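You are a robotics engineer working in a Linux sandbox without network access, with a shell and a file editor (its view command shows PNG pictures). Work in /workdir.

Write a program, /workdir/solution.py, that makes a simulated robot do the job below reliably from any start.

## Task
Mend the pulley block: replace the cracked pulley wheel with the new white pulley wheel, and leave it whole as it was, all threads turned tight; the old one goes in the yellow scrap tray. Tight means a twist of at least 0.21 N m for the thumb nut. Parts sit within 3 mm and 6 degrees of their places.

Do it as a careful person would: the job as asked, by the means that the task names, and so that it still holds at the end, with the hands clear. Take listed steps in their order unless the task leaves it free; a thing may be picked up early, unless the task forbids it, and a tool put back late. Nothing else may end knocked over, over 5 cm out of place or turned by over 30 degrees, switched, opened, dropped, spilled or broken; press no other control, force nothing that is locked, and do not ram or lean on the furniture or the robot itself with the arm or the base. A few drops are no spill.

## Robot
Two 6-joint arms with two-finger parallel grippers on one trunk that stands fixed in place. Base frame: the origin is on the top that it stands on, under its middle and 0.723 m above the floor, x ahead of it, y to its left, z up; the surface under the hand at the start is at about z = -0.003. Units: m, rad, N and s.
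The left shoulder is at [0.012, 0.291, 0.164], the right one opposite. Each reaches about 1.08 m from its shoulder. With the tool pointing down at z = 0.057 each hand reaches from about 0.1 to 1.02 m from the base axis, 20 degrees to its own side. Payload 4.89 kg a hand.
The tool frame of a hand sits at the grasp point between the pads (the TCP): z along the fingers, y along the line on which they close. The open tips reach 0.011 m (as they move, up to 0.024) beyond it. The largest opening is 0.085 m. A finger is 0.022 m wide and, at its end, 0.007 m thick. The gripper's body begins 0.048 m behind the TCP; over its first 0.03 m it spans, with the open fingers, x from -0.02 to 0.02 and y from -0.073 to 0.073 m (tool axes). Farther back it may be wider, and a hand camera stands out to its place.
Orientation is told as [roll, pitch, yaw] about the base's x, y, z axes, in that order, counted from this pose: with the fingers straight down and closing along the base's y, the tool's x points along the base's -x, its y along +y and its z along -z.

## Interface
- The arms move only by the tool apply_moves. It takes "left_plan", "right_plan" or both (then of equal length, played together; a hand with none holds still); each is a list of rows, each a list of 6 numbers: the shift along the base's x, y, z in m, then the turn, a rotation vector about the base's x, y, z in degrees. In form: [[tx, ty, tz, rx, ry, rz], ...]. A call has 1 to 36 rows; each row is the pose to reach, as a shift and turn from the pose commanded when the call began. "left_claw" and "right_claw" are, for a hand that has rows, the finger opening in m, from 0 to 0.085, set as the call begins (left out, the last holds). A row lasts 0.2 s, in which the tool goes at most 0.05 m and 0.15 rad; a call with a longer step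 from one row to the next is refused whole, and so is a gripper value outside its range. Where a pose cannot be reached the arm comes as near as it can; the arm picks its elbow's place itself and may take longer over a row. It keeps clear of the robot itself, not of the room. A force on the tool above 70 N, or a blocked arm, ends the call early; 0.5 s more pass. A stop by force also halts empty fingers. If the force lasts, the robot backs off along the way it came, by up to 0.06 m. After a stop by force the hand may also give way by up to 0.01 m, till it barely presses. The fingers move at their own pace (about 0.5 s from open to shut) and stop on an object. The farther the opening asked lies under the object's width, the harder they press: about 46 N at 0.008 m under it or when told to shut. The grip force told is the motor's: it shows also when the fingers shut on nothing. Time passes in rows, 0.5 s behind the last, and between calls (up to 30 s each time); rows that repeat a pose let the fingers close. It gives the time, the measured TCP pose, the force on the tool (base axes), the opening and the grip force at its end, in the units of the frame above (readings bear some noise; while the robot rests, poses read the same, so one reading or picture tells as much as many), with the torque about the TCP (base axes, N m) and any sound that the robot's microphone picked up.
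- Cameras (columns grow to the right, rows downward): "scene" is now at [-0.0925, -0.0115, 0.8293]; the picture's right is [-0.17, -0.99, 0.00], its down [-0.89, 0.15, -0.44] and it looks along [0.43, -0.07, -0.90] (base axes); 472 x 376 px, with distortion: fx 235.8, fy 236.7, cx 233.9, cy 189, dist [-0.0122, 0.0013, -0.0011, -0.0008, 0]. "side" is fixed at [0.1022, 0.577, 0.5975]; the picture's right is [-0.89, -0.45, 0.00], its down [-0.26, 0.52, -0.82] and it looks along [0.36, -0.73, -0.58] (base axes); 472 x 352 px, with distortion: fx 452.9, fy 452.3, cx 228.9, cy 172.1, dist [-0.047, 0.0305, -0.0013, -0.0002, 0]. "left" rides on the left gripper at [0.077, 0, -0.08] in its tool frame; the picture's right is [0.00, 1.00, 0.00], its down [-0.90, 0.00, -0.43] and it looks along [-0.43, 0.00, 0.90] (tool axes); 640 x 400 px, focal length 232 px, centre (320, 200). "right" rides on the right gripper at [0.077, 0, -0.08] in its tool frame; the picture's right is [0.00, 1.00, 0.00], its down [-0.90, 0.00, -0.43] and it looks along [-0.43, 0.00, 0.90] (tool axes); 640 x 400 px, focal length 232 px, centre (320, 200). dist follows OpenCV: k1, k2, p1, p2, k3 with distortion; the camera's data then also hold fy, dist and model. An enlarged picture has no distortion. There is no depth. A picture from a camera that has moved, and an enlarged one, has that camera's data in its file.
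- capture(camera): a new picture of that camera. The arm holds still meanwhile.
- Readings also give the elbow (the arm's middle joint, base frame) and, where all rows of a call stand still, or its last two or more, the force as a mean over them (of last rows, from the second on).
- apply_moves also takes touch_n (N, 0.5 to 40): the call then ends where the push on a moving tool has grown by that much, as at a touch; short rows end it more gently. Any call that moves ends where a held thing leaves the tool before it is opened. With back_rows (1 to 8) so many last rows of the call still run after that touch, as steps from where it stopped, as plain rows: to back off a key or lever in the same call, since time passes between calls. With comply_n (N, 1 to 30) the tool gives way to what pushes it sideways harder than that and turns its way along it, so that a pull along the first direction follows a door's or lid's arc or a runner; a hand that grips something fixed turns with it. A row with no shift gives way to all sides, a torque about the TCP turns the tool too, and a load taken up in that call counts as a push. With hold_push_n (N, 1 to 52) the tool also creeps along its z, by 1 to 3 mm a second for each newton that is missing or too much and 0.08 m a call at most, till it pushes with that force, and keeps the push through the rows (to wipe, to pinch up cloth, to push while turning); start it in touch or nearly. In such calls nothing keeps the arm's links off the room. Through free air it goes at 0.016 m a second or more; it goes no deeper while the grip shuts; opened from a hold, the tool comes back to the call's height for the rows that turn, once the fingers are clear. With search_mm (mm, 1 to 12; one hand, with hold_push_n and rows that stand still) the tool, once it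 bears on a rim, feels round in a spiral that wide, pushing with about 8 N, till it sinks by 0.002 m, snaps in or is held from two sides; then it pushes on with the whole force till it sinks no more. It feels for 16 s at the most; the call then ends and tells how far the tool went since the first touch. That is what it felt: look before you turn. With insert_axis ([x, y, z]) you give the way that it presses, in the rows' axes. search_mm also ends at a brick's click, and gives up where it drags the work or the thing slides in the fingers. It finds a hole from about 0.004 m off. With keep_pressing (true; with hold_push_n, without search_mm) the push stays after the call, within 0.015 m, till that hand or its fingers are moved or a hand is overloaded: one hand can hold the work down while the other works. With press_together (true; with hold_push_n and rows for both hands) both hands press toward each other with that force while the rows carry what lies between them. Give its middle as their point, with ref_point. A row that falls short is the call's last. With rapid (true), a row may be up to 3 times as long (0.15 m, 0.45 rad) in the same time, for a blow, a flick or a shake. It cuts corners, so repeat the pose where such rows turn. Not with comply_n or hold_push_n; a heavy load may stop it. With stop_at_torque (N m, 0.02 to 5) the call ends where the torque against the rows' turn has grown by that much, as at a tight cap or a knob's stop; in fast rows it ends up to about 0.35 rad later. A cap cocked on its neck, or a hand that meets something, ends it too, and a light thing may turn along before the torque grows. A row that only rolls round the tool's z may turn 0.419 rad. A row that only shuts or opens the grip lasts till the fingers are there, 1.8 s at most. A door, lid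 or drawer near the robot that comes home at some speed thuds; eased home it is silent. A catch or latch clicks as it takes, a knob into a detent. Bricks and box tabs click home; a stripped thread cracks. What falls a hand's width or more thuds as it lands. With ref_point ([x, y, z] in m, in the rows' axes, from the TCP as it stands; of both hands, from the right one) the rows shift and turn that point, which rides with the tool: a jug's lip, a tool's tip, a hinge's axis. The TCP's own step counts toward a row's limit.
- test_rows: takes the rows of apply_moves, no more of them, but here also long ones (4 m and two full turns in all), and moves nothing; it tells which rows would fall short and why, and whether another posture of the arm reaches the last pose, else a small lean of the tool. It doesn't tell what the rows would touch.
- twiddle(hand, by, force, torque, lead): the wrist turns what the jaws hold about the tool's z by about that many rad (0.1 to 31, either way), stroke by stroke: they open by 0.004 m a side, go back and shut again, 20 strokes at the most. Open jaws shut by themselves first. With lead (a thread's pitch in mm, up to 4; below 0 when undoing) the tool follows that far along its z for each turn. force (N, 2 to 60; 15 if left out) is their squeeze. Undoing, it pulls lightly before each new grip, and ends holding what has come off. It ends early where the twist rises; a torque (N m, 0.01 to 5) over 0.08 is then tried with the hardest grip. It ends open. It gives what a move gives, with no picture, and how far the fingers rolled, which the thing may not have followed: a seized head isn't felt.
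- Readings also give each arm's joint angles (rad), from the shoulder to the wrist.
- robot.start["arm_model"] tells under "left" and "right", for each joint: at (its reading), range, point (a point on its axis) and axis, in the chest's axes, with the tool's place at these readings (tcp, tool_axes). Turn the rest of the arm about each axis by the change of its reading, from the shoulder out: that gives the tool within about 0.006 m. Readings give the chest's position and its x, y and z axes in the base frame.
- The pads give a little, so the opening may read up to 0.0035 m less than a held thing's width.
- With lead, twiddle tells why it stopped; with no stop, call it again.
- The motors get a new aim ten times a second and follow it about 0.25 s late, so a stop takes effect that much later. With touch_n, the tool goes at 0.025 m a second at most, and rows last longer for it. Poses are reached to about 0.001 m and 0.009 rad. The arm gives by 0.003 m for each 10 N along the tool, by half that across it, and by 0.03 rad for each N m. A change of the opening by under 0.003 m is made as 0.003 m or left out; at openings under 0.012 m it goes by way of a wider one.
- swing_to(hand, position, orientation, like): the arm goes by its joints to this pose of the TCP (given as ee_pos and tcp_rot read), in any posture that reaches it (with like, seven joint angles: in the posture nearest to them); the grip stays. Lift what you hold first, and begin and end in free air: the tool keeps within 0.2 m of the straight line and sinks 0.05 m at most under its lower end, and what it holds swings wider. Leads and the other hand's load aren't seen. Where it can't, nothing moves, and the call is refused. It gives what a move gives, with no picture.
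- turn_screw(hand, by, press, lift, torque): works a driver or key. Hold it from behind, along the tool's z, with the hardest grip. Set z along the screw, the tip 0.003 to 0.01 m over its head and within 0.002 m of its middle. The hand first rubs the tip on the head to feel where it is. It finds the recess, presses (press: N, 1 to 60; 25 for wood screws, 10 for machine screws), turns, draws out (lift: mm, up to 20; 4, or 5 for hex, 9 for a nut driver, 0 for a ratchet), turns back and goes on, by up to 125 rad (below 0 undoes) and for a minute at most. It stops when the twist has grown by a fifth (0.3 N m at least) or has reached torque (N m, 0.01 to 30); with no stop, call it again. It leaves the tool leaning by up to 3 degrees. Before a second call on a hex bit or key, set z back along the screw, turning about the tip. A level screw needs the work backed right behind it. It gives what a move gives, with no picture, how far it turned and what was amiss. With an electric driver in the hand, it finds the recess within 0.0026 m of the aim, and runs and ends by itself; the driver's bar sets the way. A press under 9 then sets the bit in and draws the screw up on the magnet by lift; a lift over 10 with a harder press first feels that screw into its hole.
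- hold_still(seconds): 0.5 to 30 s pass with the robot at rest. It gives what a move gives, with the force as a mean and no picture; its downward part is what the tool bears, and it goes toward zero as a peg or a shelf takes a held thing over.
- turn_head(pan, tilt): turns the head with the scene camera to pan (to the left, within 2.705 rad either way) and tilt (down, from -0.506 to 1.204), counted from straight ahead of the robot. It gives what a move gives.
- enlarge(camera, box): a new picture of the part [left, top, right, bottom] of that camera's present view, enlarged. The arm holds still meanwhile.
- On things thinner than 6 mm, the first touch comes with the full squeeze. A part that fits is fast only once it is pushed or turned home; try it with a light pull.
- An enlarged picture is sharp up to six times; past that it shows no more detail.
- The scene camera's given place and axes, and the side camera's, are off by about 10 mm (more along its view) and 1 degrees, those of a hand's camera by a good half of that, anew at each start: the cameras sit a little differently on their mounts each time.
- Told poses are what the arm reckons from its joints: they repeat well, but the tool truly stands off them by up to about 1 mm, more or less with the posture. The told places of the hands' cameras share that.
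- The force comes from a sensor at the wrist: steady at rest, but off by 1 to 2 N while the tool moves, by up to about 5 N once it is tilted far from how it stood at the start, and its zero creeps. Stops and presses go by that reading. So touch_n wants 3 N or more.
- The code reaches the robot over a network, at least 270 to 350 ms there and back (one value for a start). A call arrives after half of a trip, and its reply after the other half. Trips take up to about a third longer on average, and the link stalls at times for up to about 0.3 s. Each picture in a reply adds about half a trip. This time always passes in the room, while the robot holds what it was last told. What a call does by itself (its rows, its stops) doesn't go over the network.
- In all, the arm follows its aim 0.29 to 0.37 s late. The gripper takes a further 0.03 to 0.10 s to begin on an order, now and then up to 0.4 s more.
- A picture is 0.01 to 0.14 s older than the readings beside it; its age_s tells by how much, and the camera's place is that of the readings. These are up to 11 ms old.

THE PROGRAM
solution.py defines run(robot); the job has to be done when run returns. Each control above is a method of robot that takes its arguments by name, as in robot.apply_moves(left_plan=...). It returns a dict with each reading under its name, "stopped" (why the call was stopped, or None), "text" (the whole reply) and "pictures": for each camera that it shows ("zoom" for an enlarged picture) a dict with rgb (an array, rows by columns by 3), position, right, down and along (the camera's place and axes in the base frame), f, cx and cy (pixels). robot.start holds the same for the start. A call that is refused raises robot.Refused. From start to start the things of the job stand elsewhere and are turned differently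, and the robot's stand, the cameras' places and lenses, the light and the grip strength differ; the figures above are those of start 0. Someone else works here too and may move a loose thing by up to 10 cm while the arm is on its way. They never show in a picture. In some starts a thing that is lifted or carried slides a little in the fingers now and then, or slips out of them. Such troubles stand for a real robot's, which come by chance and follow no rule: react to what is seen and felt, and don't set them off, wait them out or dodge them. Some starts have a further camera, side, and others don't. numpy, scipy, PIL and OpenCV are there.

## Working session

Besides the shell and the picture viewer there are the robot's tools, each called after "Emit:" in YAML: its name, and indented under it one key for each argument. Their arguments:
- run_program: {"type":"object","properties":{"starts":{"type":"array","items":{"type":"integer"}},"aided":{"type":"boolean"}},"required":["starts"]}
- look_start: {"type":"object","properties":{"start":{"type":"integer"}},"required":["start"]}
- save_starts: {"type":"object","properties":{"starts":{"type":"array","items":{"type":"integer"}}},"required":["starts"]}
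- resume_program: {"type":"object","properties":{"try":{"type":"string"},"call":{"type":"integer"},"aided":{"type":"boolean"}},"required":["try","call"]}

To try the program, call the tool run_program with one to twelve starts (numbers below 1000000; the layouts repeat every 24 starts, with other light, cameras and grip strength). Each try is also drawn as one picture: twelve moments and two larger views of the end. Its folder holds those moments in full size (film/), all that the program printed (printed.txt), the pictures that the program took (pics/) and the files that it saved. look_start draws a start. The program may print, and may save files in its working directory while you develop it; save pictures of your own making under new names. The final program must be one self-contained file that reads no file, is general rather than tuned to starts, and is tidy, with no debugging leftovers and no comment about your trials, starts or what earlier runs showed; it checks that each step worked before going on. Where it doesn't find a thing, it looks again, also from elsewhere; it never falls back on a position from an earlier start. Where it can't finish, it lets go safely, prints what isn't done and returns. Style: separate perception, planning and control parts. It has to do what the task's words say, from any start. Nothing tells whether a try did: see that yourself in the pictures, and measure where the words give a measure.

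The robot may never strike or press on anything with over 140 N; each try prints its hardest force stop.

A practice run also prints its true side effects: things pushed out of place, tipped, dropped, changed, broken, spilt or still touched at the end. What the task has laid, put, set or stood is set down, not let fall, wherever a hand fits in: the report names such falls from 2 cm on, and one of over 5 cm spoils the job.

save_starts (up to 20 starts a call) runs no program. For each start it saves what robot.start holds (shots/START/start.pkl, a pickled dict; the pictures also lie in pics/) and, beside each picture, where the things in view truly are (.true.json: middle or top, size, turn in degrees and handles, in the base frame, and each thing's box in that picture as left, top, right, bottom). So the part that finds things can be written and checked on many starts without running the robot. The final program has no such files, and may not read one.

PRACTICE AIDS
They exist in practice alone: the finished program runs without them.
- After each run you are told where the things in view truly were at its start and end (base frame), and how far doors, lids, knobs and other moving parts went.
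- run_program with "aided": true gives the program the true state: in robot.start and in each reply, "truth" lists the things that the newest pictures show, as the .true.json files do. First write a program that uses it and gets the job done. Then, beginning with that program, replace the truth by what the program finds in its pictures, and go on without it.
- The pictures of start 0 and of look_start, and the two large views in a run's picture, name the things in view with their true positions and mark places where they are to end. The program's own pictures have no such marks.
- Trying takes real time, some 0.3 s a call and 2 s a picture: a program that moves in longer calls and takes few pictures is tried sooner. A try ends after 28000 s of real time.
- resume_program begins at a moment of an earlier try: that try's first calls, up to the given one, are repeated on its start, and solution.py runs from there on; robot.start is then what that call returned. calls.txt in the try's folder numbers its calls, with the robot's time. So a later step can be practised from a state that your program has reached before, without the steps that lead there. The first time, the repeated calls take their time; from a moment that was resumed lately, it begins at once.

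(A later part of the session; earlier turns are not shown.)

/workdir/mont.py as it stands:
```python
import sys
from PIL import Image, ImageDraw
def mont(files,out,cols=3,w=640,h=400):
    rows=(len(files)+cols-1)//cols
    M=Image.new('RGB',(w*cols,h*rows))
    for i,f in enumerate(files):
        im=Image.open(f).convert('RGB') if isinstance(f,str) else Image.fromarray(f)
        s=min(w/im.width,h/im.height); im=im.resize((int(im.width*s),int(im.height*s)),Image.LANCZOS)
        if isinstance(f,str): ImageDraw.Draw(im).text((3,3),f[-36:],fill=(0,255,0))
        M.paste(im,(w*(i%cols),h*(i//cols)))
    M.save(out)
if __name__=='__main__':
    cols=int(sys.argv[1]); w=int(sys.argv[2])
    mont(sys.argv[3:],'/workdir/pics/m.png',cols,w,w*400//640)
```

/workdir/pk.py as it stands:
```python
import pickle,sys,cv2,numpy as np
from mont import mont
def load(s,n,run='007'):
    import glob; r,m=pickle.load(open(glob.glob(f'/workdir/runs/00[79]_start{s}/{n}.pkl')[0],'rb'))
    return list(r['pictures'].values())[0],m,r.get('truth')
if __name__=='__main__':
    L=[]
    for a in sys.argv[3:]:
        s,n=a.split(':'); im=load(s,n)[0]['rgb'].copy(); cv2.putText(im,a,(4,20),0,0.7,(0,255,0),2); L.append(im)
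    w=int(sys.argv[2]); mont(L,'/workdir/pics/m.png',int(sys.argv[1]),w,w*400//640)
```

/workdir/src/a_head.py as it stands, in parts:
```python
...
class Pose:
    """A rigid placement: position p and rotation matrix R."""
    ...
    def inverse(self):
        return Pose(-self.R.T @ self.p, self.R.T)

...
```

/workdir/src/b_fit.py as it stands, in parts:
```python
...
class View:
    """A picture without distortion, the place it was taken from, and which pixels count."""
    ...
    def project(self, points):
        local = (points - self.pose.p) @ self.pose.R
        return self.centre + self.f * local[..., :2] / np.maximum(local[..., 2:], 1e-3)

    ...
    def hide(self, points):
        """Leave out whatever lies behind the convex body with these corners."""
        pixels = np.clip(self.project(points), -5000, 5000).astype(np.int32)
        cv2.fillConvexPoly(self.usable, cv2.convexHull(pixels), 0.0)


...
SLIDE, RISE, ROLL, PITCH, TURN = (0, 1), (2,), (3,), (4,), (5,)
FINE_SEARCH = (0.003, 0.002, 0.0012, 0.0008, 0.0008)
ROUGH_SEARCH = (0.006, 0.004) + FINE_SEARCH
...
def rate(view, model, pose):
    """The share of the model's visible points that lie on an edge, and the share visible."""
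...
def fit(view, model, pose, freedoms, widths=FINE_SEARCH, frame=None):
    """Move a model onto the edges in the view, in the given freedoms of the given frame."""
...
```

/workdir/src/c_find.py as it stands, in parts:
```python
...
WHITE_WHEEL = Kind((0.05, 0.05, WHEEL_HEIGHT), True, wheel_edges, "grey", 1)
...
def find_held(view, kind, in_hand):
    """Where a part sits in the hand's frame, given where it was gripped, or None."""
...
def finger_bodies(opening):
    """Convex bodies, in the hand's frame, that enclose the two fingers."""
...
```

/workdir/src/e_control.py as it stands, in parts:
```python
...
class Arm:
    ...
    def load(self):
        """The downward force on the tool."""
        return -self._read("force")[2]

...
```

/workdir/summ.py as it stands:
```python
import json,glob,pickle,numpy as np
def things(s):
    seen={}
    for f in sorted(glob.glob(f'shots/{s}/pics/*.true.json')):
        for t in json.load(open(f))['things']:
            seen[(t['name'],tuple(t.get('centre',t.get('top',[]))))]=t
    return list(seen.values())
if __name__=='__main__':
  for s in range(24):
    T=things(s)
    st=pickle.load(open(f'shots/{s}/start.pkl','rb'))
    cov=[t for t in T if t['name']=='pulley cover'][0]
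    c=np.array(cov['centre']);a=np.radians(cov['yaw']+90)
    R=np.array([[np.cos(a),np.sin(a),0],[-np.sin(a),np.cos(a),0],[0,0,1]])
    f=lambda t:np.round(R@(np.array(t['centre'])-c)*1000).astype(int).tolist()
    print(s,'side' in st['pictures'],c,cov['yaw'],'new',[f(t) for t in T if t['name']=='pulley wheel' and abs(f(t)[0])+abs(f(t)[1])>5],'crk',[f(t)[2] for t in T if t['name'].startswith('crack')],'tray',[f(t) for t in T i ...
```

```bash
cd /workdir && cat src/e_control.py src/z_dev.py
```

```text
# ======================================================================================
# Control
# ======================================================================================

class Setback(Exception):
    """A step did not work, but may be tried again."""


class GiveUp(Exception):
    """The job cannot be finished."""


class Arm:
    """Checked moves of one arm."""

    ROW_TIME, MOST_ROWS = 0.2, 34
    TURN_STEP, ROLL_STEP = 0.14, 0.41
    STROKE = 1.5 * np.pi

    def __init__(self, robot, side):
        self.robot, self.side, self.reading = robot, side, robot.start
        self.shoulder = np.array([0.012, 0.291 if side == "left" else -0.291])

    def _read(self, name):
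        return np.array(self.reading[f"{self.side}_{name}"], float)

    @property
    def pose(self):
        return Pose(self._read("ee_pos"),
                    Rotation.from_euler("xyz", self._read("tcp_rot")).as_matrix())

    @property
    def opening(self):
        return float(self._read("grip_width"))

    @property
    def load(self):
        """The downward force on the tool."""
        return -self._read("force")[2]

    @property
    def twist(self):
        """The torque with which the work resists a clockwise turn."""
        return self._read("moment")[2]

    def _bearing(self, pose):
        return np.arctan2(*(pose.p[:2] - self.shoulder)[::-1])

    def wrist(self, pose):
        """How far the wrist is rolled from the middle of its range at this pose."""
        return wrapped(pose.yaw - self._bearing(pose))

    def _way_to(self, target):
        """The shift and turn to a pose, the way round that the wrist can go."""
        start = self.pose
        turn = turn_between(start, target)
        roll = self._bearing(target) + self.wrist(target) - self._bearing(start) - self.wrist(start)
        if abs(roll - turn[2]) > np.pi:
            turn *= 1 - 2 * np.pi / np.linalg.norm(turn)
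        return np.r_[target.p - start.p, turn]

    @staticmethod
    def _rows(way, count):
        return [(np.r_[way[:3], np.degrees(way[3:])] * (row + 1) / count).tolist()
                for row in range(count)]

    def _play(self, way, speed=0.2, turn_step=TURN_STEP, rest=0, claw=None, **options):
        """Go this way in even rows.  Tells whether something stopped the arm."""
        total = 1 + int(max(np.linalg.norm(way[:3]) / (speed * self.ROW_TIME),
                            np.linalg.norm(way[3:]) / turn_step))
        if claw is not None:
            options[f"{self.side}_claw"] = float(claw)
        for done in range(0, total, self.MOST_ROWS):
            count = min(self.MOST_ROWS, total - done)
            rows = self._rows(way * count / total, count)
            options[f"{self.side}_plan"] = rows + rows[-1:] * rest
            self.reading = self.robot.apply_moves(**options)
            if self.reading["stopped"]:
                return True
        return False

    def _check_at(self, target):
        if (np.linalg.norm(target.p - self.pose.p) > 0.005
                or np.linalg.norm(turn_between(self.pose, target)) > 0.05):
            raise Setback(f"the {self.side} hand did not get to its place")

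    def reaches(self, target, down=0.0):
        """Whether the arm can go to a pose, and from there straight down."""
        way = self._way_to(target)
        rows = self._rows(way, 12) + self._rows(way - np.r_[down * UP, 0, 0, 0], 1)
        return "fall short" not in self.robot.test_rows(**{f"{self.side}_plan": rows})["text"]

    def move(self, target, speed=0.2, claw=None):
        """Go to a pose through free air."""
        self._play(self._way_to(target), speed, rest=2, claw=claw)
        self._check_at(target)

    def feel(self, target, speed=0.025, force=4.0):
        """Go toward a pose until something is touched.  Tells whether it was."""
        if self._play(self._way_to(target), speed, rest=1, touch_n=force):
            return True
        self._check_at(target)
        return False

    def shift(self, height, speed):
        """Go straight up or down from the pose that was last commanded."""
        self._play(np.r_[height * UP, 0, 0, 0], speed, rest=2)

    def grip(self, opening):
        self._play(np.zeros(6), claw=opening)

    def roll(self, angle, rise=0.0, step=ROLL_STEP, **options):
        """Roll the hand about its fingers.  Tells whether something stopped it."""
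        axis = self.pose.R[:, 2]
        return self._play(np.r_[rise * axis, angle * axis], turn_step=step, **options)

    def wind(self, end):
        """Roll the wrist to the anticlockwise (1) or clockwise (-1) end of its stroke."""
        self.roll(self.stroke_left(end))

    def stroke_left(self, end):
        return end * self.STROKE / 2 - self.wrist(self.pose)

    def feel_for_hole(self):
        """Bear lightly on a rim and circle until the held part sinks in."""
        self._play(np.zeros(6), rest=2, hold_push_n=8, search_mm=4, insert_axis=[0, 0, -1])


class IdleArm(Arm):
    """The arm that only has to keep out of the way: out at the side, or raised high."""

    WAY_UP = ((0.47, -0.42, 0.36), (0.36, -0.28, 0.40), (0.36, -0.28, 0.60), (0.30, -0.15, 0.65))
    is_raised = False

    def change_place(self):
        self.is_raised = not self.is_raised
        for place in self.WAY_UP[1:] if self.is_raised else self.WAY_UP[-2::-1]:
            self.move(Pose(place))


class Thread:
    """Turns the thumb nut between the fingers on its stud, stroke by stroke."""

    LEAD = THREAD_PITCH / (2 * np.pi)
    LOOSE_GRIP, LIGHT_GRIP = 0.036, 0.021
    SNUG, TIGHT = 0.12, 0.33

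    def __init__(self, arm, seated_height):
        self.arm, self.seated_height = arm, seated_height

    def _fresh_grip(self, end, opening):
        """Let go, wind the wrist to that end, and grip.  Returns the empty hand's reading."""
        self.arm.grip(self.LOOSE_GRIP)
        self.arm.wind(end)
        empty = self.arm.load, self.arm.twist
        self.arm.grip(opening)
        return empty

    def undo(self):
        """Unscrew the nut until a light pull lifts it."""
        arm = self.arm
        to_go = self.seated_height + THREAD_LENGTH - arm.pose.p[2]
        opening = 0.0
        while to_go > -3 * THREAD_PITCH:
            empty_load, _ = self._fresh_grip(-1, opening)
            opening = self.LIGHT_GRIP
            if arm.roll(arm.STROKE, arm.STROKE * self.LEAD):
                raise Setback("a thumb nut did not turn freely")
            to_go -= arm.STROKE * self.LEAD
            if to_go < 0:
                arm.shift(0.003, 0.006)
                if arm.load - empty_load < 2.5:
                    return
                arm.shift(-0.003, 0.01)
        raise Setback("a thumb nut did not come off")

    def run_down(self):
        """Screw the nut on until it is snug, after a turn back that lets the thread catch."""
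        arm = self.arm
        arm.wind(1)
        for stroke in range(int((THREAD_LENGTH + 4 * THREAD_PITCH) / (arm.STROKE * self.LEAD))):
            if stroke:
                self._fresh_grip(1, self.LIGHT_GRIP)
            above = max(arm.pose.p[2] - self.seated_height, 0.0)
            step = arm.ROLL_STEP if above > 2 * THREAD_PITCH else arm.ROLL_STEP / 2
            if arm.roll(-arm.STROKE, -min(arm.STROKE * self.LEAD, above), step,
                        stop_at_torque=self.SNUG):
                return
        raise Setback("a thumb nut did not take the thread")

    def tighten(self):
        """Turn on in small steps until the wrist measures the full twist, and return that."""
        arm = self.arm
        _, zero = self._fresh_grip(1, 0.0)
        before = 0.0
        while arm.stroke_left(-1) < 0:
            twist = arm.twist - zero
            if twist > self.TIGHT and before > 0.8 * self.TIGHT:
                return twist
            arm.roll(-np.clip(0.6 * (self.TIGHT - twist), 0.03, 0.2), step=0.07, rest=2)
            before = twist
        raise Setback("a thumb nut did not get tight")


# ---- dev only
import pickle, re, traceback, time as _time
_log = open("log.txt", "w", buffering=1)
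_state = dict(n=0, pic=0, truth=None, t=0)
def _mm(x): return " ".join(f"{v*1000:.1f}" for v in x)
def _p(P): return "None" if P is None else f"({_mm(P.p)} y{np.degrees(P.yaw):.1f} t{np.degrees(P.tilt):.1f})"
def _say(*a): print(f"[{_state['n']} {_state['t']:.0f}s]", *a, file=_log)
class _Proxy:
    def __init__(s, robot): s._r = robot; s.start = robot.start; s.Refused = robot.Refused
    def __getattr__(s, name):
        def call(**kw):
            _state["n"] += 1
            try: r = getattr(s._r, name)(**kw)
            except s.Refused as e: _say("REFUSED", name, e); raise
            _state["t"] = r.get("time_s", _state["t"])
            if name in ("capture", "enlarge"):
                pic = dict(list(r["pictures"].values())[0]); _state["truth"] = r.get("truth")
                pic["rgb"] = cv2.imencode(".png", pic["rgb"])[1]
                pickle.dump((pic, _state.get("move"), r.get("truth")), open(f"v{_state['n']:04d}.pkl", "wb"))
            elif name == "test_rows":
                if "fall short" in r["text"]: _say("  test", r["text"][:160].replace("\n", " "))
            elif "left_ee_pos" in r:
                _state["move"] = {k: v for k, v in r.items() if k.startswith("left")}
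                extra = [l[:130] for l in r["text"].split("\n") if not l.startswith(("left_", "right_", "chest", "head", "time_s")) and "joints allow" not in l]
                plan = kw.get("left_plan") or kw.get("right_plan") or [[0] * 6]
                opts = {k: v for k, v in kw.items() if not k.endswith("plan")}
                _say("  mv", "R" if "right_plan" in kw else "", len(plan), _mm(plan[-1][:3]), np.round(plan[-1][3:], 1).tolist(), opts, "->", _mm(r["left_ee_pos"]), r["left_tcp_rot"], "F", r["left_force"], "Mz", r["left_moment"][2], "w", r["left_grip_width"], r["left_grasp_force"], extra or "")
            return r
        return call
def _wrap(owner, name, show):
    f = getattr(owner, name) if not isinstance(owner, dict) else owner[name]
    def g(*a, **k):
        if show is None: _say("STEP", name, *[x.name for x in a if isinstance(x, Part)])
        try: r = f(*a, **k)
        except (Setback, GiveUp) as e:
            if show is None: _say("SETBACK in", name, e)
            raise
        if show: _say(name, show(a, r))
        return r
    if isinstance(owner, dict): owner[name] = g
    else: setattr(owner, name, g)
def _err(pose, size):
    if not _state["truth"] or pose is None: return ""
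    c = pose((0, 0, size / 2)); t = min((t for t in _state["truth"] if "centre" in t), key=lambda t: np.linalg.norm(t["centre"] - c))
    return f"err {_mm(c - t['centre'])} {t['name']} tilt {t.get('tilt')}"
_G = globals()
_wrap(_G, "best_fit", lambda a, r: f"{a[1].hue} {a[1].size[0]} n{len(a[2])} f{len(a[3])} {_p(r.pose)} s{r.score:.2f} v{r.share:.2f} {_err(r.pose, a[1].size[2])}")
_wrap(_G, "find_held", lambda a, r: _p(r))
_wrap(_G, "is_bare", lambda a, r: r)
_wrap(_G, "find_block", lambda a, r: _p(r))
_wrap(_G, "calibrate", lambda a, r: f"{_mm(r[0].p)} {_p(r[1])} gap {r[2]*1000:.2f}")
_wrap(Bench, "locate_block", lambda a, r: _p(a[0].block) + _err(a[0].block, 0.005))
def _dump(a, r):
    b = a[0]; pickle.dump((b.camera.correction.p, b.camera.correction.R, b.block.p, b.block.R, b.camera.balance), open("cal.pkl", "wb")); return _p(b.block)
_wrap(Bench, "set_up", _dump)
_wrap(Thread, "tighten", lambda a, r: r)
for _n in ("take", "park", "scrap", "mount", "back_off", "withdraw"): _wrap(Repair, _n, None)
for _n in ("search", "make_room"): _wrap(Bench, _n, None)
_wrap(Arm, "feel_for_hole", None)
_run = run
def run(robot):
    t = _time.time()
    try: _run(_Proxy(robot))
    except Exception: print(traceback.format_exc()[-900:]); _say(traceback.format_exc())
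    print("sim", _state["t"], "real", round(_time.time() - t))
```

```bash
cd /workdir && cat src/f_job.py
```

```text
# ======================================================================================
# The job
# ======================================================================================

class Bench:
    """What the robot knows of the work place, and the looking that keeps it up to date."""

    def __init__(self, robot):
        self.robot = robot
        self.arm, self.idle_arm = Arm(robot, "left"), IdleArm(robot, "right")
        self.camera = HandCamera(robot, self.arm)
        self.block = None
        self.parts = []
        self.held, self.in_hand = None, None

    def add(self, name, kind, seat=None):
        part = Part(name, kind, seat)
        if part.seat:
            part.pose = self.block @ part.seat
        self.parts.append(part)
        return part

    def others(self, part):
        return [(other.kind, other.pose) for other in self.parts
                if other.pose and other not in (part, self.held)]

    def obstacles(self, part):
        return fixtures(self.block) + self.others(part)

    # ---- getting about

    def hover(self, hand):
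        return hand.at_height(max(hand.p[2] + 0.04, self.block.p[2] + HOVER))

    def travel(self, target):
        """Go to a pose over the work, with the fingers wide open if they are empty."""
        self.arm.move(target, claw=None if self.held else OPEN)

    def go_over(self, hands):
        """Hover over the first of these hand poses that is in reach, and return that one."""
        for retry in (False, True):
            if retry and hands:
                self.make_room()
            for hand in hands:
                hover = self.hover(hand)
                if self.arm.reaches(hover, hover.p[2] - hand.p[2]):
                    self.travel(hover)
                    return hand
        raise Setback("the hand has no room at a place it has to reach")

    def make_room(self):
        """Send the idle arm to its other place, with the working hand out of its way."""
        self.travel(self.block @ Pose((-STUD_AT, 0.04, HOVER)))
        self.idle_arm.change_place()

    # ---- finding the block and calibrating on it

    def set_up(self):
        for arm, side in ((self.idle_arm, 1), (self.arm, -1)):
            aside = Pose(np.array(IdleArm.WAY_UP[0]) * (1, side, 1))
            arm.move(arm.pose.at_height(aside.p[2]))
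            arm.move(aside, claw=OPEN)
        for rough in self._rough_sightings():
            if rough and self._calibrate(rough):
                self._feel_height()
                return
        raise GiveUp("the pulley block was not found")

    def _rough_sightings(self):
        for view in head_views(self.robot):
            yield find_block(view, Pose((0.4, 0, 0)), (0.35, 0.45))
        for pose in sweep_poses():
            if self.arm.reaches(pose):
                self.travel(pose)
                yield find_block(self.camera.wide(), pose.at_height(0), (0.3, 0.3))

    def _calibrate(self, block):
        """Look at the block from all round and calibrate on it.  Tells whether that worked."""
        self.camera.correction, self.camera.balance = Pose(), 1.0
        overhead = block.at_height(self.arm.pose.p[2])
        if not self.arm.reaches(overhead):
            return False
        self.travel(overhead)
        board = (block @ Pose((0, BOARD_AT, 0)))(level_grid(0.17, 0.14, cell=0.01))
        view = self.camera.wide()
        self.camera.balance = white_balance(view.colours(board)[view.sees(board)], "wood")
        views, sightings = [], []
        for pose in calibration_poses(block):
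            self.travel(pose)
            view = self.camera.wide()
            seen = find_block(view, block, (0.15, 0.1))
            if seen:
                views.append(view)
                sightings.append(seen)
            elif not views:
                break
        if len(views) >= 5:
            self.camera.correction, block, disagreement = calibrate(views, sightings)
            if disagreement < 0.001:
                self.block = block
                return True
        self.travel(overhead)
        return False

    def _feel_height(self):
        """Touch the cover until two touches agree, and correct all heights by that."""
        opening, offsets = 0.012, []
        for side in (1, -1, 1, -1):
            spot = self.block @ Pose((side * 0.027, 0, NUT_SEAT + tip_reach(opening)))
            spot = spot.raised(offsets[-1] if offsets else 0.0)
            if not offsets:
                self.arm.move(self.hover(spot), claw=opening)
            self.arm.move(spot.raised(0.006 if offsets else 0.018), 0.05)
            if not self.arm.feel(spot.raised(-0.02), 0.006, 3.0):
                raise GiveUp("the cover is not where the camera shows it")
            offsets.append(self.arm.pose.p[2] - tip_reach(opening) - NUT_SEAT - self.block.p[2])
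            self.arm.shift(0.006, 0.05)
            if len(offsets) > 1 and abs(offsets[-1] - offsets[-2]) < 0.0015:
                self.block = self.block.raised(np.mean(offsets[-2:]))
                self.camera.raise_by(np.mean(offsets[-2:]))
                self.arm.move(self.hover(self.arm.pose.upright()))
                return
        raise GiveUp("the height of the block could not be felt")

    # ---- looking for things

    def look_at(self, points, level, part=None):
        """A close-up of these points, without the known things that stand above this level."""
        view = self.camera.close_up(points)
        bodies = [pose(corners(kind, 0.001)) for kind, pose in self.others(part)
                  if pose.p[2] > level - 0.003] + pins(self.block, level)
        if self.held:
            bodies.append((view.hand @ self.in_hand)(corners(self.held.kind, 0.002)))
        for body in bodies:
            view.hide(body)
        return view

    def inspect(self, part, guess=None):
        """Look for a part where it is thought to rest.  Tells whether it is there."""
        guess = guess or part.pose
        view = self.look_at(guess(corners(part.kind, 0.015)), guess.p[2] + part.kind.size[2], part)
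        for kind, pose in self.others(part):
            if kind is part.kind:
                view.hide(pose(corners(kind, 0.001)))
        found = find_resting(view, part.kind, guess)
        part.pose = found or part.pose
        return found is not None

    def search(self, part):
        """Look for a part all over the board and around it."""
        board = self.block @ Pose((0, BOARD_AT - 0.07, 0))
        for pose in survey_poses(self.block):
            if self.arm.reaches(pose):
                self.travel(pose)
                for guess in candidates(self.camera.wide(), part.kind, board, (0.4, 0.25), 5):
                    if self.inspect(part, guess):
                        return
        raise GiveUp(f"the {part.name} was not found")

    def approach(self, part, plan):
        """Hover over a part, wherever it is by now.  Returns the hand pose chosen from plan()."""
        for _ in range(4):
            chosen = self.go_over(plan())
            if not self.inspect(part):
                self.search(part)
                continue
            for hand in plan():
                if apart(hand, chosen) < 0.008 and np.linalg.norm(turn_between(hand, chosen)) < 0.1:
                    return hand
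        raise Setback(f"the {part.name} did not stay in one place")

    def locate_block(self):
        """Find the plate anew, as it has some play in its stops."""
        for aside in (0.05, -0.04, 0.08):
            self.travel(self.block @ Pose((0, aside, HOVER)))
            view = self.look_at(self.block(rectangle(PLATE_SIZE) * 1.1),
                                self.block.p[2] + PLATE_SIZE[2])
            found = fit(view, plate_edges, self.block, SLIDE + TURN)
            if found.score > SOUND:
                self.block = found.pose
                return
        raise Setback("the pulley block is not in its stops")

    def check_grip(self):
        """Make sure that the part is still between the fingers."""
        part = self.held
        if abs(self.arm.opening - part.kind.size[1]) > 0.005:
            self.held = None
            raise Setback(f"the {part.name} is not in the fingers")

    def measure_grip(self):
        """See how the held part sits in the fingers by now."""
        self.check_grip()
        kind = self.held.kind
        view = self.camera.close_up((self.arm.pose @ self.in_hand)(corners(kind, 0.008)))
        self.in_hand = find_held(view, kind, self.in_hand) or self.in_hand

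    def is_seated(self, part):
        seat = self.block @ part.seat
        return (self.inspect(part) and np.linalg.norm(part.pose.p - seat.p) < 0.003
                and part.pose.tilt < LEVEL)


class Repair:
    """The handling of single parts, and the order in which the block is mended."""

    ATTEMPTS = 5

    def __init__(self, robot):
        self.bench = Bench(robot)
        self.arm = self.bench.arm
        self.tray = None
        self.to_do = ["find the parts", "take the block apart", "scrap the cracked wheel",
                      "fit the wheels", "fit the cover", "tighten the thumb nuts"]

    def run(self):
        bench = self.bench
        bench.set_up()
        nuts = [bench.add(f"{side} thumb nut", NUT, (x, 0, NUT_SEAT))
                for side, x in (("left", -STUD_AT), ("right", STUD_AT))]
        cover = bench.add("cover", COVER, COVER_SEAT * UP)
        new, self.tray = bench.add("new wheel", WHITE_WHEEL), bench.add("scrap tray", TRAY)
        bench.search(self.tray)
        bench.search(new)
        self.to_do.pop(0)

        for part in nuts + [cover]:
            self.transfer(part, self.park)
        cracked, sound = self.uncover_cracked_wheel()
        self.to_do.pop(0)

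        self.transfer(cracked, self.scrap)
        self.to_do.pop(0)

        new.seat = cracked.seat
        for parts in ([new] + sound, [cover], nuts):
            for part in parts:
                self.transfer(part, self.mount)
            self.to_do.pop(0)

    def uncover_cracked_wheel(self):
        """Park a sound wheel that lies on the cracked one.  Returns that and what was parked."""
        bench, parked = self.bench, []
        for seat in (UPPER_SEAT, LOWER_SEAT):
            wheel = bench.add("wheel", BLUE_WHEEL, seat * UP)
            if self.identify(wheel) is BROWN_WHEEL:
                wheel.name = "cracked wheel"
                return wheel, parked
            self.transfer(wheel, self.park)
            parked.append(wheel)
        raise GiveUp("no cracked wheel was found")

    def identify(self, wheel):
        """Find out which kind the topmost wheel on the axle is."""
        for turn in (0, np.pi / 2, -np.pi / 2):
            self.bench.travel(self.bench.block.raised(HOVER).turned(turn))
            for wheel.kind in (BLUE_WHEEL, BROWN_WHEEL):
                if self.bench.inspect(wheel):
                    return wheel.kind
        raise GiveUp("a wheel on the axle was not recognised")

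    def transfer(self, part, put):
        """Take a part and put it somewhere, starting afresh after each setback."""
        for attempt in range(1, self.ATTEMPTS + 1):
            try:
                if self.bench.held and attempt % 2:
                    self.park(part)
                if not self.bench.held:
                    self.take(part)
                put(part)
                return
            except Setback as setback:
                if attempt == self.ATTEMPTS:
                    raise
                print(f"Trying again: {setback}.")
                self.back_off()

    # ---- taking

    def take(self, part):
        bench, arm, kind = self.bench, self.arm, part.kind
        hand = bench.approach(part, lambda: grip_poses(part, bench.obstacles(part), bench.block))
        in_hand = hand.inverse() @ part.pose
        arm.move(Pose(np.r_[hand.p[:2], arm.pose.p[2]], hand.R), claw=approach_opening(kind))
        if arm.feel(hand) and arm.pose.p[2] > hand.p[2] + 0.004:
            raise Setback(f"the fingers met something on their way to the {part.name}")
        expected = part.pose
        if not bench.inspect(part) or apart(part.pose, expected) > 0.004:
            raise Setback(f"the {part.name} has moved")
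        arm.move(Pose(np.r_[(hand.p + part.pose.p - expected.p)[:2], arm.pose.p[2]], hand.R), 0.02)

        empty_load = arm.load
        if kind is NUT and min(apart(part.pose, seat) for seat in nut_seats(bench.block)) < 0.004:
            self.thread().undo()
        arm.grip(kind.size[1] - 0.012)
        bench.held = part
        bench.in_hand = in_hand @ Pose().turned(-in_hand.yaw) if kind.is_round else in_hand
        bench.check_grip()
        self.lift(empty_load)
        bench.measure_grip()
        if bench.idle_arm.is_raised:
            bench.make_room()

    def lift(self, empty_load):
        """Draw the held part up, slowly as long as it may be on a stud or the axle."""
        bench, arm = self.bench, self.arm
        start = arm.pose
        underside = (start @ bench.in_hand).p[2] - bench.block.p[2]
        on_block = apart(start, bench.block) < STUD_AT + 0.005
        arm.shift(max(pin_top(bench.held.kind) - underside, 0) + 0.003 if on_block else 0.01, 0.02)
        bench.check_grip()
        if arm.load - empty_load > 4.0:
            arm.feel(start, 0.01, 10.0)
            name = bench.held.name
            self.let_go()
            raise Setback(f"the {name} is caught on something")
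        self.rise()

    def thread(self):
        return Thread(self.arm, self.bench.block.p[2] + NUT_SEAT + grip_height(NUT))

    # ---- putting down

    def park(self, part):
        """Stand the held part on a bare spot of the board."""
        bench, taken = self.bench, []
        for _ in range(4):
            hand = bench.go_over(parking_poses(part.kind, bench.in_hand,
                                               bench.obstacles(part) + taken, bench.block))
            spot = hand @ bench.in_hand
            around = level_grid(part.kind.size[0] / 2 + 0.005, part.kind.size[1] / 2 + 0.015)
            around = spot(around.reshape(-1, 3))
            view = bench.look_at(around, spot.p[2] + 0.01)
            if is_bare(view, around):
                break
            taken.append((part.kind, spot))
        self.set_down(part, spot)

    def scrap(self, part):
        """Stand the held part in the scrap tray."""
        bench = self.bench
        hand = bench.approach(self.tray, lambda: tray_poses(
            self.tray, part.kind, bench.in_hand, bench.obstacles(part), bench.block))
        self.set_down(part, hand @ bench.in_hand)
        if outline_distance(TRAY, self.tray.pose.inverse()(part.pose.p)) > -WHEEL_RADIUS:
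            raise Setback(f"the {part.name} is not in the tray")

    def set_down(self, part, spot):
        """Lower the held part onto this spot until it bears, let go, and see that it stays."""
        bench, arm = self.bench, self.arm
        bench.measure_grip()
        hand = spot @ bench.in_hand.inverse()
        touched = arm.feel(hand.raised(0.01)) or arm.feel(hand.raised(-0.006), 0.008)
        bench.measure_grip()
        if not touched or (arm.pose @ bench.in_hand).p[2] > spot.p[2] + 0.005:
            raise Setback(f"the {part.name} found no footing")
        self.let_go()
        if not bench.inspect(part):
            bench.search(part)
        if part.pose.tilt > LEVEL:
            raise Setback(f"the {part.name} does not lie flat")

    def mount(self, part):
        """Put the held part on its studs or its axle, and screw it tight if it is a nut."""
        bench, arm = self.bench, self.arm
        bench.locate_block()
        seat = bench.block @ part.seat
        rest = seat.raised(THREAD_LENGTH if part.kind is NUT else 0.0)
        entry = seat.at_height(bench.block.p[2] + pin_top(part.kind))
        bench.travel((seat @ bench.in_hand.inverse()).at_height(bench.block.p[2] + HOVER))
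        for gap in (0.012, 0.003):
            bench.measure_grip()
            if arm.feel(entry.raised(gap) @ bench.in_hand.inverse(), 0.0125):
                break
        if not self.slide_home(rest):
            arm.feel_for_hole()
            if not self.slide_home(rest):
                raise Setback(f"the {part.name} did not go on")
        if part.kind is NUT:
            bench.held, part.pose = None, rest
            self.thread().run_down()
            part.pose = seat
            print(f"The {part.name} is tightened to {self.thread().tighten():.2f} N m.")
        self.let_go()
        part.pose = seat
        if not bench.is_seated(part):
            raise Setback(f"the {part.name} is not on its seat")

    def slide_home(self, rest):
        """Lower the held part until it bears.  Tells whether it has got down to rest."""
        bench, arm = self.bench, self.arm
        drop = (arm.pose @ bench.in_hand).p[2] - rest.p[2]
        touched = arm.feel(arm.pose.raised(-drop - 0.006), 0.0125, 5.0)
        bench.measure_grip()
        return touched and abs((arm.pose @ bench.in_hand).p[2] - rest.p[2]) < 0.003

    # ---- getting clear

    def let_go(self):
        """Open the fingers a little, rise, and open them fully for a clear view."""
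        bench, arm = self.bench, self.arm
        if bench.held:
            bench.held.pose = (arm.pose @ bench.in_hand).upright()
            bench.held = None
        arm.grip(min(arm.opening + 0.012, OPEN))
        self.rise()
        arm.grip(OPEN)

    def rise(self):
        self.arm.shift(max(self.bench.block.p[2] + HOVER - self.arm.pose.p[2], 0.0), 0.08)

    def back_off(self):
        """Get up into free air, with the part if the fingers still have it."""
        bench, arm = self.bench, self.arm
        arm.shift(0.0, 0.1)
        if bench.held and abs(arm.opening - bench.held.kind.size[1]) < 0.005:
            self.rise()
        else:
            bench.held = None
            self.let_go()

    def withdraw(self):
        """Put down what the hand still holds, and take the hand well clear."""
        bench = self.bench
        if bench.block:
            self.back_off()
            if bench.held:
                self.park(bench.held)
            self.arm.shift(0.12, 0.2)


def run(robot):
    repair = Repair(robot)
    try:
        repair.run()
        print("The pulley block is mended.")
    except (Setback, GiveUp, robot.Refused) as reason:
        print(f"Stopped, because {reason}. Not done: {', '.join(repair.to_do)}.")
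    try:
        repair.withdraw()
    except (Setback, GiveUp, robot.Refused) as reason:
        print(f"The hand could not be taken clear, because {reason}.")
```

```bash
cd /workdir && ls runs | tail -12; d=$(ls -d runs/010*); echo $d; for x in $d; do ls $x | head -8; done; cat tl.py; cat build.sh
```

```text
009_start13
009_start16
009_start17
009_start2
009_start20
009_start23
009_start4
009_start6
009_start9
010_start1
010_start17
010_start5
runs/010_start1 runs/010_start17 runs/010_start5
cal.pkl
calls.txt
film
film.png
log.txt
pics
printed.txt
solution.py
cal.pkl
calls.txt
film
film.png
log.txt
pics
printed.txt
solution.py
cal.pkl
calls.txt
film
film.png
log.txt
pics
printed.txt
solution.py
import glob,numpy as np,time,sys,os,pickle
exec(''.join(open(f'/workdir/src/{n}.py').read() for n in ('a_head','b_fit','c_find')))
from pk import load
from summ import things
from mont import mont
S=[1,2,4,5,6,8,9,11,13,14,16,17,20,23]
def mm(x): return np.round(np.array(x)*1000,1)
def true_block(s):
    c=[t for t in things(s) if t['name']=='pulley cover'][0]
    return Pose.level(np.array(c['centre'])-[0,0,0.052],np.radians(c['yaw']))
def view_of(s,name,corr=None,bal=1.0):
    pic,m,tr=load(s,name); v=View(pic,corr,bal)
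    if not name.startswith('scene'):
        v.hand=Pose(m['left_ee_pos'],Rotation.from_euler('xyz',m['left_tcp_rot']).as_matrix())
        for b in finger_bodies(m['left_grip_width']): v.hide(v.hand(b))
    v.truth=tr; v.raw=pic['rgb']
    return v
def truth(v,name,near=None):
    L=[t for t in v.truth if t['name'].startswith(name)]
    if near is not None: L.sort(key=lambda t:np.linalg.norm(np.array(t['centre'])-near))
    t=L[0]; return Pose.level(np.r_[t['centre'][:2],t['foot_top_z'][0]],np.radians(t.get('yaw',0) or 0))
def draw(v,items,gain=1.4):
    im=np.clip(v.raw*gain,0,255).astype(np.uint8)
    im=cv2.resize(im,None,fx=2,fy=2,interpolation=cv2.INTER_CUBIC)
    cs,_=cv2.findContours(cv2.resize((v.usable<0.5).astype(np.uint8),None,fx=2,fy=2),cv2.RETR_LIST,cv2.CHAIN_APPROX_SIMPLE); cv2.drawContours(im,cs,-1,(255,0,255),2)
    for model,pose in items:
        for e in model(pose.inverse()(v.pose.p)):
            for u in v.project(pose(e.points)):
                if abs(u).max()<3000: cv2.circle(im,tuple(np.round((u*2+0.5)*16).astype(int).tolist()),32,(0,255,0),-1,cv2.LINE_AA,4)
    return im
def calib(s):
    f=f'/workdir/pics/cal{s}.pkl'
    p,R,bp,bR,bal=pickle.load(open(f,'rb')); return Pose(p,R),Pose(bp,bR),bal
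#!/bin/bash
cd /workdir
cat src/[a-f]_*.py > solution.py
for x in "$@"; do cat src/$x.py >> solution.py; done
python3 -m pyflakes solution.py 2>/dev/null; python3 -c "import ast;ast.parse(open('solution.py').read())"; wc -l solution.py
```

```bash
cd /workdir && grep -n "SETBACK" runs/010_start1/log.txt; n=$(grep -n "SETBACK" runs/010_start1/log.txt | head -1 | cut -d: -f1); sed -n "$((n-22)),$((n+3))p" runs/010_start1/log.txt | cut -c1-260
```

```text
271:[250 475s] SETBACK in mount the new wheel did not go on
[236 437s]   mv  5 0.0 0.0 10.0 [0.0, 0.0, 0.0] {} -> 382.2 -113.1 37.7 [0.003, -0.005, -1.609] F [-0.3, -0.2, -0.2] Mz -0.01 w 0.0496 37.0 
[237 439s]   mv  8 0.0 0.0 87.0 [0.0, 0.0, 0.0] {} -> 382.4 -113.2 124.7 [0.003, -0.005, -1.609] F [0.1, -0.1, -0.7] Mz 0.01 w 0.0496 37.0 
[238 439s] best_fit grey 0.05 n30 f4 (382.9 -112.9 101.7 y-92.2 t0.4) s1.00 v0.85 err 0.9 0.0 0.7 pulley wheel tilt 0
[238 439s] find_held (-0.0 0.7 -22.7 y0.0 t0.0)
[238 439s] STEP mount new wheel
[239 442s]   mv  7 -10.1 171.9 -0.0 [0.3, 0.2, -0.1] {} -> 372.7 58.2 124.5 [-0.005, 0.004, -1.609] F [0.3, -0.8, -0.3] Mz 0.01 w 0.0492 35.3 
[240 442s] locate_block (322.8 61.0 4.7 y-92.2 t0.0)err 0.8 0.0 -32.8 pulley plate tilt 0
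[241 444s]   mv  4 -50.6 2.8 0.2 [-0.2, -0.3, 0.0] {} -> 321.8 61.8 124.8 [0.004, -0.003, -1.609] F [0.6, 0.1, 0.5] Mz 0.0 w 0.0492 35.7 
[242 444s] best_fit grey 0.05 n30 f4 (322.8 61.7 101.7 y-92.2 t0.5) s0.98 v0.85 err 0.7 -0.4 0.7 pulley wheel tilt 0
[242 444s] find_held (-0.0 0.7 -22.8 y0.0 t0.0)
[243 448s]   mv  13 0.3 -0.8 -29.3 [0.2, 0.2, 0.0] {'touch_n': 4.0} -> 321.7 60.6 95.5 [0.004, -0.003, -1.609] F [-0.6, -0.1, -0.1] Mz 0.03 w 0.0485 34.2 
[244 448s] best_fit grey 0.05 n30 f4 (322.5 60.6 72.2 y-92.2 t0.5) s0.97 v0.84 err 0.4 0.6 0.2 pulley wheel tilt 0
[244 448s] find_held (0.0 0.7 -22.9 y0.0 t0.0)
[245 450s]   mv  5 0.4 0.4 -9.0 [0.2, 0.2, 0.0] {'touch_n': 4.0} -> 323.1 61.4 86.4 [-0.005, 0.003, -1.609] F [-0.5, -0.2, 0.2] Mz 0.02 w 0.0485 34.0 
[246 456s]   mv  25 0.0 0.0 -59.9 [0.0, 0.0, 0.0] {'touch_n': 5.0} -> 322.5 60.8 33.2 [-0.005, 0.003, -1.609] F [-0.2, -0.7, 1.2] Mz 0.02 w 0.0485 34.0 ["stopped in row 24 (left hand): the force on the tool changed by as much as was asked; the commanded pose n
[247 456s] best_fit grey 0.05 n30 f4 (322.5 56.1 6.2 y-92.2 t2.6) s0.70 v0.85 err 0.6 -4.4 -3.9 pulley wheel tilt 1
[247 456s] find_held (4.8 0.5 -26.6 y0.0 t3.0)
[247 456s] STEP feel_for_hole
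[248 474s]   mv  3 0.0 0.0 0.0 [0.0, 0.0, 0.0] {'hold_push_n': 8, 'search_mm': 4, 'insert_axis': [0, 0, -1]} -> 320.7 60.2 32.6 [0.0, 0.006, -1.611] F [6.8, 1.7, 7.4] Mz 0.01 w 0.0485 34.0 ['the left tool went since the first touch: [-0.0017, -0.0004, -0.0004]
[249 475s]   mv  2 0.0 0.0 -2.3 [0.0, 0.0, 0.0] {'touch_n': 5.0} -> 320.7 60.2 32.6 [0.0, 0.007, -1.613] F [0.2, -0.3, 0.7] Mz 0.0 w 0.0485 33.7 ["stopped in row 2 (left hand): the force on the tool changed by as much as was asked; the commanded pose now lies 
[250 475s] best_fit grey 0.05 n30 f4 (321.2 55.6 5.7 y-92.4 t3.1) s0.69 v0.85 err 0.2 -3.9 -4.3 pulley wheel tilt 0
[250 475s] find_held (5.0 0.6 -26.5 y0.0 t3.6)
[250 475s] SETBACK in mount the new wheel did not go on
[250 475s] STEP back_off
[251 478s]   mv  3 0.0 0.0 0.0 [0.0, 0.0, 0.0] {} -> 320.7 60.2 32.6 [0.0, 0.006, -1.613] F [0.3, 0.0, 0.3] Mz 0.02 w 0.0485 33.7 
[252 480s]   mv  8 0.0 0.0 92.1 [0.0, 0.0, 0.0] {} -> 320.4 60.6 124.8 [-0.001, 0.006, -1.613] F [0.0, 0.3, -0.7] Mz 0.0 w 0.0485 33.6 
```

```bash
cd /workdir && for s in 1 5; do n=$(grep -n "^\[.*\] tighten" runs/010_start$s/log.txt | head -1 | cut -d: -f1); sed -n "$((n-18)),$((n))p" runs/010_start$s/log.txt | cut -c1-230; echo; done
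```

```text
[362 682s]   mv  1 0.0 0.0 0.0 [0.0, 0.0, 0.0] {'left_claw': 0.021} -> 324.1 123.4 91.8 [0.009, 0.0, 1.863] F [-0.1, -0.1, 1.4] Mz -0.01 w 0.0278 35.7 
[363 690s]   mv  23 -0.0 -0.0 -0.9 [-2.3, -0.7, -270.0] {'stop_at_torque': 0.12} -> 323.9 123.5 90.8 [0.0, -0.007, -2.843] F [0.1, -0.1, 0.7] Mz 0.08 w 0.0278 35.6 
[364 691s]   mv  1 0.0 0.0 0.0 [0.0, 0.0, 0.0] {'left_claw': 0.036} -> 324.0 123.5 90.8 [0.0, -0.007, -2.852] F [0.5, -0.1, 0.3] Mz 0.01 w 0.0363 0.1 
[365 694s]   mv  12 0.0 0.0 0.0 [1.8, 0.5, 270.2] {} -> 323.6 123.6 90.5 [0.009, -0.002, 1.868] F [0.8, -0.2, 1.1] Mz 0.0 w 0.0363 0.1 
[366 696s]   mv  1 0.0 0.0 0.0 [0.0, 0.0, 0.0] {'left_claw': 0.021} -> 323.9 123.6 90.6 [0.009, -0.002, 1.868] F [0.4, 0.5, 2.0] Mz 0.0 w 0.0278 35.5 
[367 698s]   mv  23 -0.0 -0.0 -0.9 [-2.5, -0.2, -270.0] {'stop_at_torque': 0.12} -> 323.9 123.6 90.6 [0.009, -0.004, 1.784] F [0.6, 0.6, 1.2] Mz -0.05 w 0.0266 32.7 ['stopped in row 2 (left hand): the torque grew by the amount ask
[368 699s]   mv  1 0.0 0.0 0.0 [0.0, 0.0, 0.0] {'left_claw': 0.036} -> 323.9 123.6 90.6 [0.009, -0.003, 1.787] F [0.6, 0.2, 0.8] Mz 0.01 w 0.0359 0.0 
[369 700s]   mv  1 0.0 -0.0 0.0 [0.0, -0.0, 4.4] {} -> 324.0 123.6 90.6 [0.009, -0.004, 1.866] F [0.5, 0.0, 0.8] Mz 0.01 w 0.0359 0.2 
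[370 701s]   mv  1 0.0 0.0 0.0 [0.0, 0.0, 0.0] {'left_claw': 0.0} -> 323.9 123.6 90.6 [0.009, -0.004, 1.866] F [0.3, -0.4, 0.8] Mz -0.01 w 0.0274 36.7 
[371 703s]   mv  5 0.0 -0.0 0.0 [-0.1, 0.0, -11.5] {} -> 323.9 123.6 90.6 [0.009, -0.003, 1.672] F [0.4, -0.6, 1.3] Mz 0.07 w 0.0274 36.9 
[372 705s]   mv  5 0.0 -0.0 0.0 [-0.1, 0.0, -9.3] {} -> 324.0 123.7 90.6 [0.007, 0.002, 1.508] F [0.1, -0.6, 1.1] Mz 0.08 w 0.0259 37.1 
[373 707s]   mv  5 0.0 0.0 0.0 [-0.1, -0.0, -8.9] {} -> 324.2 123.7 90.6 [0.006, 0.002, 1.356] F [0.3, 0.1, 1.3] Mz 0.24 w 0.0259 36.6 
[374 708s]   mv  3 0.0 0.0 0.0 [-0.0, -0.0, -3.4] {} -> 324.4 123.8 90.7 [0.005, 0.002, 1.3] F [3.5, -1.1, 1.0] Mz 0.35 w 0.0259 37.7 
[375 710s]   mv  3 0.0 0.0 0.0 [-0.0, -0.0, -1.7] {} -> 324.7 123.7 90.9 [0.007, 0.002, 1.272] F [0.2, -1.1, 0.9] Mz 0.23 w 0.0255 36.5 
[376 711s]   mv  3 0.0 -0.0 0.0 [-0.0, 0.0, -3.8] {} -> 324.6 123.7 90.8 [0.005, 0.0, 1.207] F [4.1, -1.1, 0.4] Mz 0.33 w 0.0259 36.6 
[377 713s]   mv  3 0.0 -0.0 0.0 [-0.0, 0.0, -1.7] {} -> 324.6 123.8 90.8 [0.007, 0.002, 1.173] F [3.7, -1.0, 0.7] Mz 0.29 w 0.0259 36.6 
[378 714s]   mv  3 0.0 -0.0 0.0 [-0.0, 0.0, -1.7] {} -> 324.6 123.8 90.8 [0.007, 0.0, 1.149] F [1.2, -1.9, 0.8] Mz 0.29 w 0.0259 37.1 
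[379 716s]   mv  3 0.0 -0.0 0.0 [-0.0, 0.0, -1.7] {} -> 324.5 123.7 90.9 [0.005, -0.001, 1.115] F [3.0, 0.5, 1.3] Mz 0.51 w 0.0259 36.5 
[379 716s] tighten 0.5

[371 678s]   mv  12 -0.0 0.0 0.0 [-0.7, 3.4, 269.9] {} -> 251.3 -57.2 93.9 [-0.004, 0.014, 1.387] F [-0.2, -0.2, -0.4] Mz 0.01 w 0.0364 0.0 
[372 679s]   mv  1 0.0 0.0 0.0 [0.0, 0.0, 0.0] {'left_claw': 0.021} -> 251.6 -57.2 93.6 [-0.004, 0.014, 1.389] F [0.5, 0.3, -0.1] Mz 0.03 w 0.026 19.9 
[373 683s]   mv  12 0.0 -0.0 -0.9 [0.4, -3.9, -270.0] {'stop_at_torque': 0.12} -> 251.6 -57.1 92.3 [0.012, 0.005, 2.957] F [3.1, 0.2, -0.2] Mz 0.04 w 0.026 19.4 
[374 684s]   mv  1 0.0 0.0 0.0 [0.0, 0.0, 0.0] {'left_claw': 0.036} -> 251.6 -57.1 92.3 [0.014, 0.005, 2.955] F [-0.2, 0.5, -0.3] Mz 0.02 w 0.0364 0.1 
[375 688s]   mv  12 -0.0 0.0 0.0 [-0.6, 4.0, 270.2] {} -> 251.5 -57.0 92.3 [-0.003, 0.01, 1.393] F [-0.4, 0.1, 0.3] Mz 0.03 w 0.0364 0.0 
[376 689s]   mv  1 0.0 0.0 0.0 [0.0, 0.0, 0.0] {'left_claw': 0.021} -> 251.5 -57.1 92.5 [-0.005, 0.01, 1.391] F [0.2, 0.2, 0.7] Mz 0.03 w 0.026 20.0 
[377 692s]   mv  12 0.0 -0.0 -0.9 [0.8, -2.9, -270.0] {'stop_at_torque': 0.12} -> 251.4 -57.2 91.6 [0.007, 0.009, 2.962] F [0.9, 0.1, -0.4] Mz 0.04 w 0.026 19.9 
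[378 694s]   mv  1 0.0 0.0 0.0 [0.0, 0.0, 0.0] {'left_claw': 0.036} -> 251.4 -57.2 91.5 [0.007, 0.009, 2.962] F [0.3, 0.4, -0.4] Mz 0.02 w 0.0364 0.1 
[379 697s]   mv  12 -0.0 0.0 0.0 [-2.1, 2.3, 269.8] {} -> 251.4 -57.2 92.1 [-0.005, 0.009, 1.387] F [0.8, 0.1, 0.7] Mz 0.01 w 0.0364 0.1 
[380 698s]   mv  1 0.0 0.0 0.0 [0.0, 0.0, 0.0] {'left_claw': 0.021} -> 251.5 -57.0 92.4 [-0.005, 0.009, 1.389] F [0.8, 0.5, 0.4] Mz 0.02 w 0.026 20.6 
[381 703s]   mv  12 0.0 -0.0 -0.9 [0.9, -2.6, -270.0] {'stop_at_torque': 0.12} -> 251.6 -57.2 91.2 [0.005, 0.004, 3.11] F [0.9, 0.3, 0.6] Mz -0.15 w 0.026 19.7 ['stopped in row 12 (left hand): the torque grew by the amount asked; 
[382 704s]   mv  1 0.0 0.0 0.0 [0.0, 0.0, 0.0] {'left_claw': 0.036} -> 251.6 -57.2 91.1 [0.005, 0.002, 3.114] F [0.4, 0.3, 0.1] Mz 0.01 w 0.0364 0.1 
[383 708s]   mv  12 -0.0 0.0 0.0 [-0.5, 1.3, 261.1] {} -> 251.6 -57.3 90.8 [-0.001, -0.004, 1.389] F [-0.4, -0.1, 0.2] Mz 0.01 w 0.0364 0.0 
[384 709s]   mv  1 0.0 0.0 0.0 [0.0, 0.0, 0.0] {'left_claw': 0.0} -> 251.5 -57.2 90.9 [-0.001, -0.004, 1.388] F [-0.1, 0.4, 0.6] Mz 0.03 w 0.0272 40.2 
[385 711s]   mv  5 -0.0 -0.0 0.0 [0.0, 0.0, -10.7] {} -> 251.6 -57.2 90.9 [-0.002, -0.002, 1.213] F [0.6, -0.1, 0.0] Mz 0.33 w 0.0272 40.9 
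[386 713s]   mv  3 -0.0 -0.0 0.0 [0.0, 0.0, -1.7] {} -> 251.7 -57.2 90.9 [-0.002, -0.002, 1.185] F [0.2, -0.4, 0.1] Mz 0.29 w 0.0272 40.4 
[387 714s]   mv  3 -0.0 -0.0 0.0 [0.0, 0.0, -1.7] {} -> 251.9 -57.2 90.9 [-0.002, -0.002, 1.157] F [0.5, -0.4, -0.1] Mz 0.31 w 0.0272 40.6 
[388 716s]   mv  3 -0.0 -0.0 0.0 [0.0, 0.0, -1.7] {} -> 252.0 -57.2 90.9 [-0.002, -0.002, 1.124] F [0.6, 0.3, 0.6] Mz 0.4 w 0.0272 40.2 
[388 716s] tighten 0.39
```

```bash
cd /workdir && cat > dv.py <<'EOF'
# helpers for dev-run pickles
import glob,numpy as np,time,sys,os,pickle
exec(''.join(open(f'/workdir/src/{n}.py').read() for n in ('a_head','b_fit','c_find','d_plan')))
def mm(x): return np.round(np.array(x)*1000,1)
def cal(run):
    p,R,bp,bR,bal=pickle.load(open(f'/workdir/runs/{run}/cal.pkl','rb')); return Pose(p,R),Pose(bp,bR),bal
def vw(run,n,raw=False):
    pic,m,tr=pickle.load(open(f'/workdir/runs/{run}/v{n:04d}.pkl','rb'))
    pic['rgb']=cv2.imdecode(pic['rgb'],1)
    corr,block,bal=(None,None,1.0) if raw else cal(run)
    v=View(pic,corr,bal); v.truth=tr; v.raw=pic['rgb']; v.m=m
    if m:
        v.hand=Pose(m['left_ee_pos'],Rotation.from_euler('xyz',m['left_tcp_rot']).as_matrix())
        for b in finger_bodies(m['left_grip_width']): v.hide(v.hand(b))
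    return v
def draw(v,items,gain=1.3):
    im=np.clip(v.raw*gain,0,255).astype(np.uint8)
    im=cv2.resize(im,None,fx=2,fy=2,interpolation=cv2.INTER_CUBIC)
    cs,_=cv2.findContours(cv2.resize((v.usable<0.5).astype(np.uint8),None,fx=2,fy=2),cv2.RETR_LIST,cv2.CHAIN_APPROX_SIMPLE); cv2.drawContours(im,cs,-1,(255,0,255),2)
    for k,(model,pose) in enumerate(items):
        for e in model(pose.inverse()(v.pose.p)):
            for u in v.project(pose(e.points)):
                if abs(u).max()<3000: cv2.circle(im,tuple(np.round((u*2+0.5)*16).astype(int).tolist()),32,[(0,255,0),(255,0,0),(0,0,255)][k%3],-1,cv2.LINE_AA,4)
    return im
def save(im,name): cv2.imwrite(f'/workdir/pics/{name}.png',im[...,::-1])
EOF
cat > t8.py <<'EOF'
from dv import *
v=vw('010_start1',247)
a=v.hand@Pose((0,0.0007,-0.0229)); f=fit(v,wheel_edges,a,SLIDE+RISE+PITCH,FINE_SEARCH,v.hand); print(mm((v.hand.inverse()@f.pose).p),f.score, rate(v,wheel_edges,a).score)
f2=fit(v,wheel_edges,a,SLIDE+RISE+PITCH,ROUGH_SEARCH,v.hand); print(mm((v.hand.inverse()@f2.pose).p),f2.score)
b=v.hand@find_held(v,WHITE_WHEEL,Pose((0,0.0007,-0.0229)))
save(draw(v,[(wheel_edges,a),(wheel_edges,b)],1.0),'w247')
EOF
python3 t8.py
```

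```text
[  4.7   0.3 -27. ] 0.6862745098039216 0.64
[  4.7   0.3 -27. ] 0.6862745098039216
```

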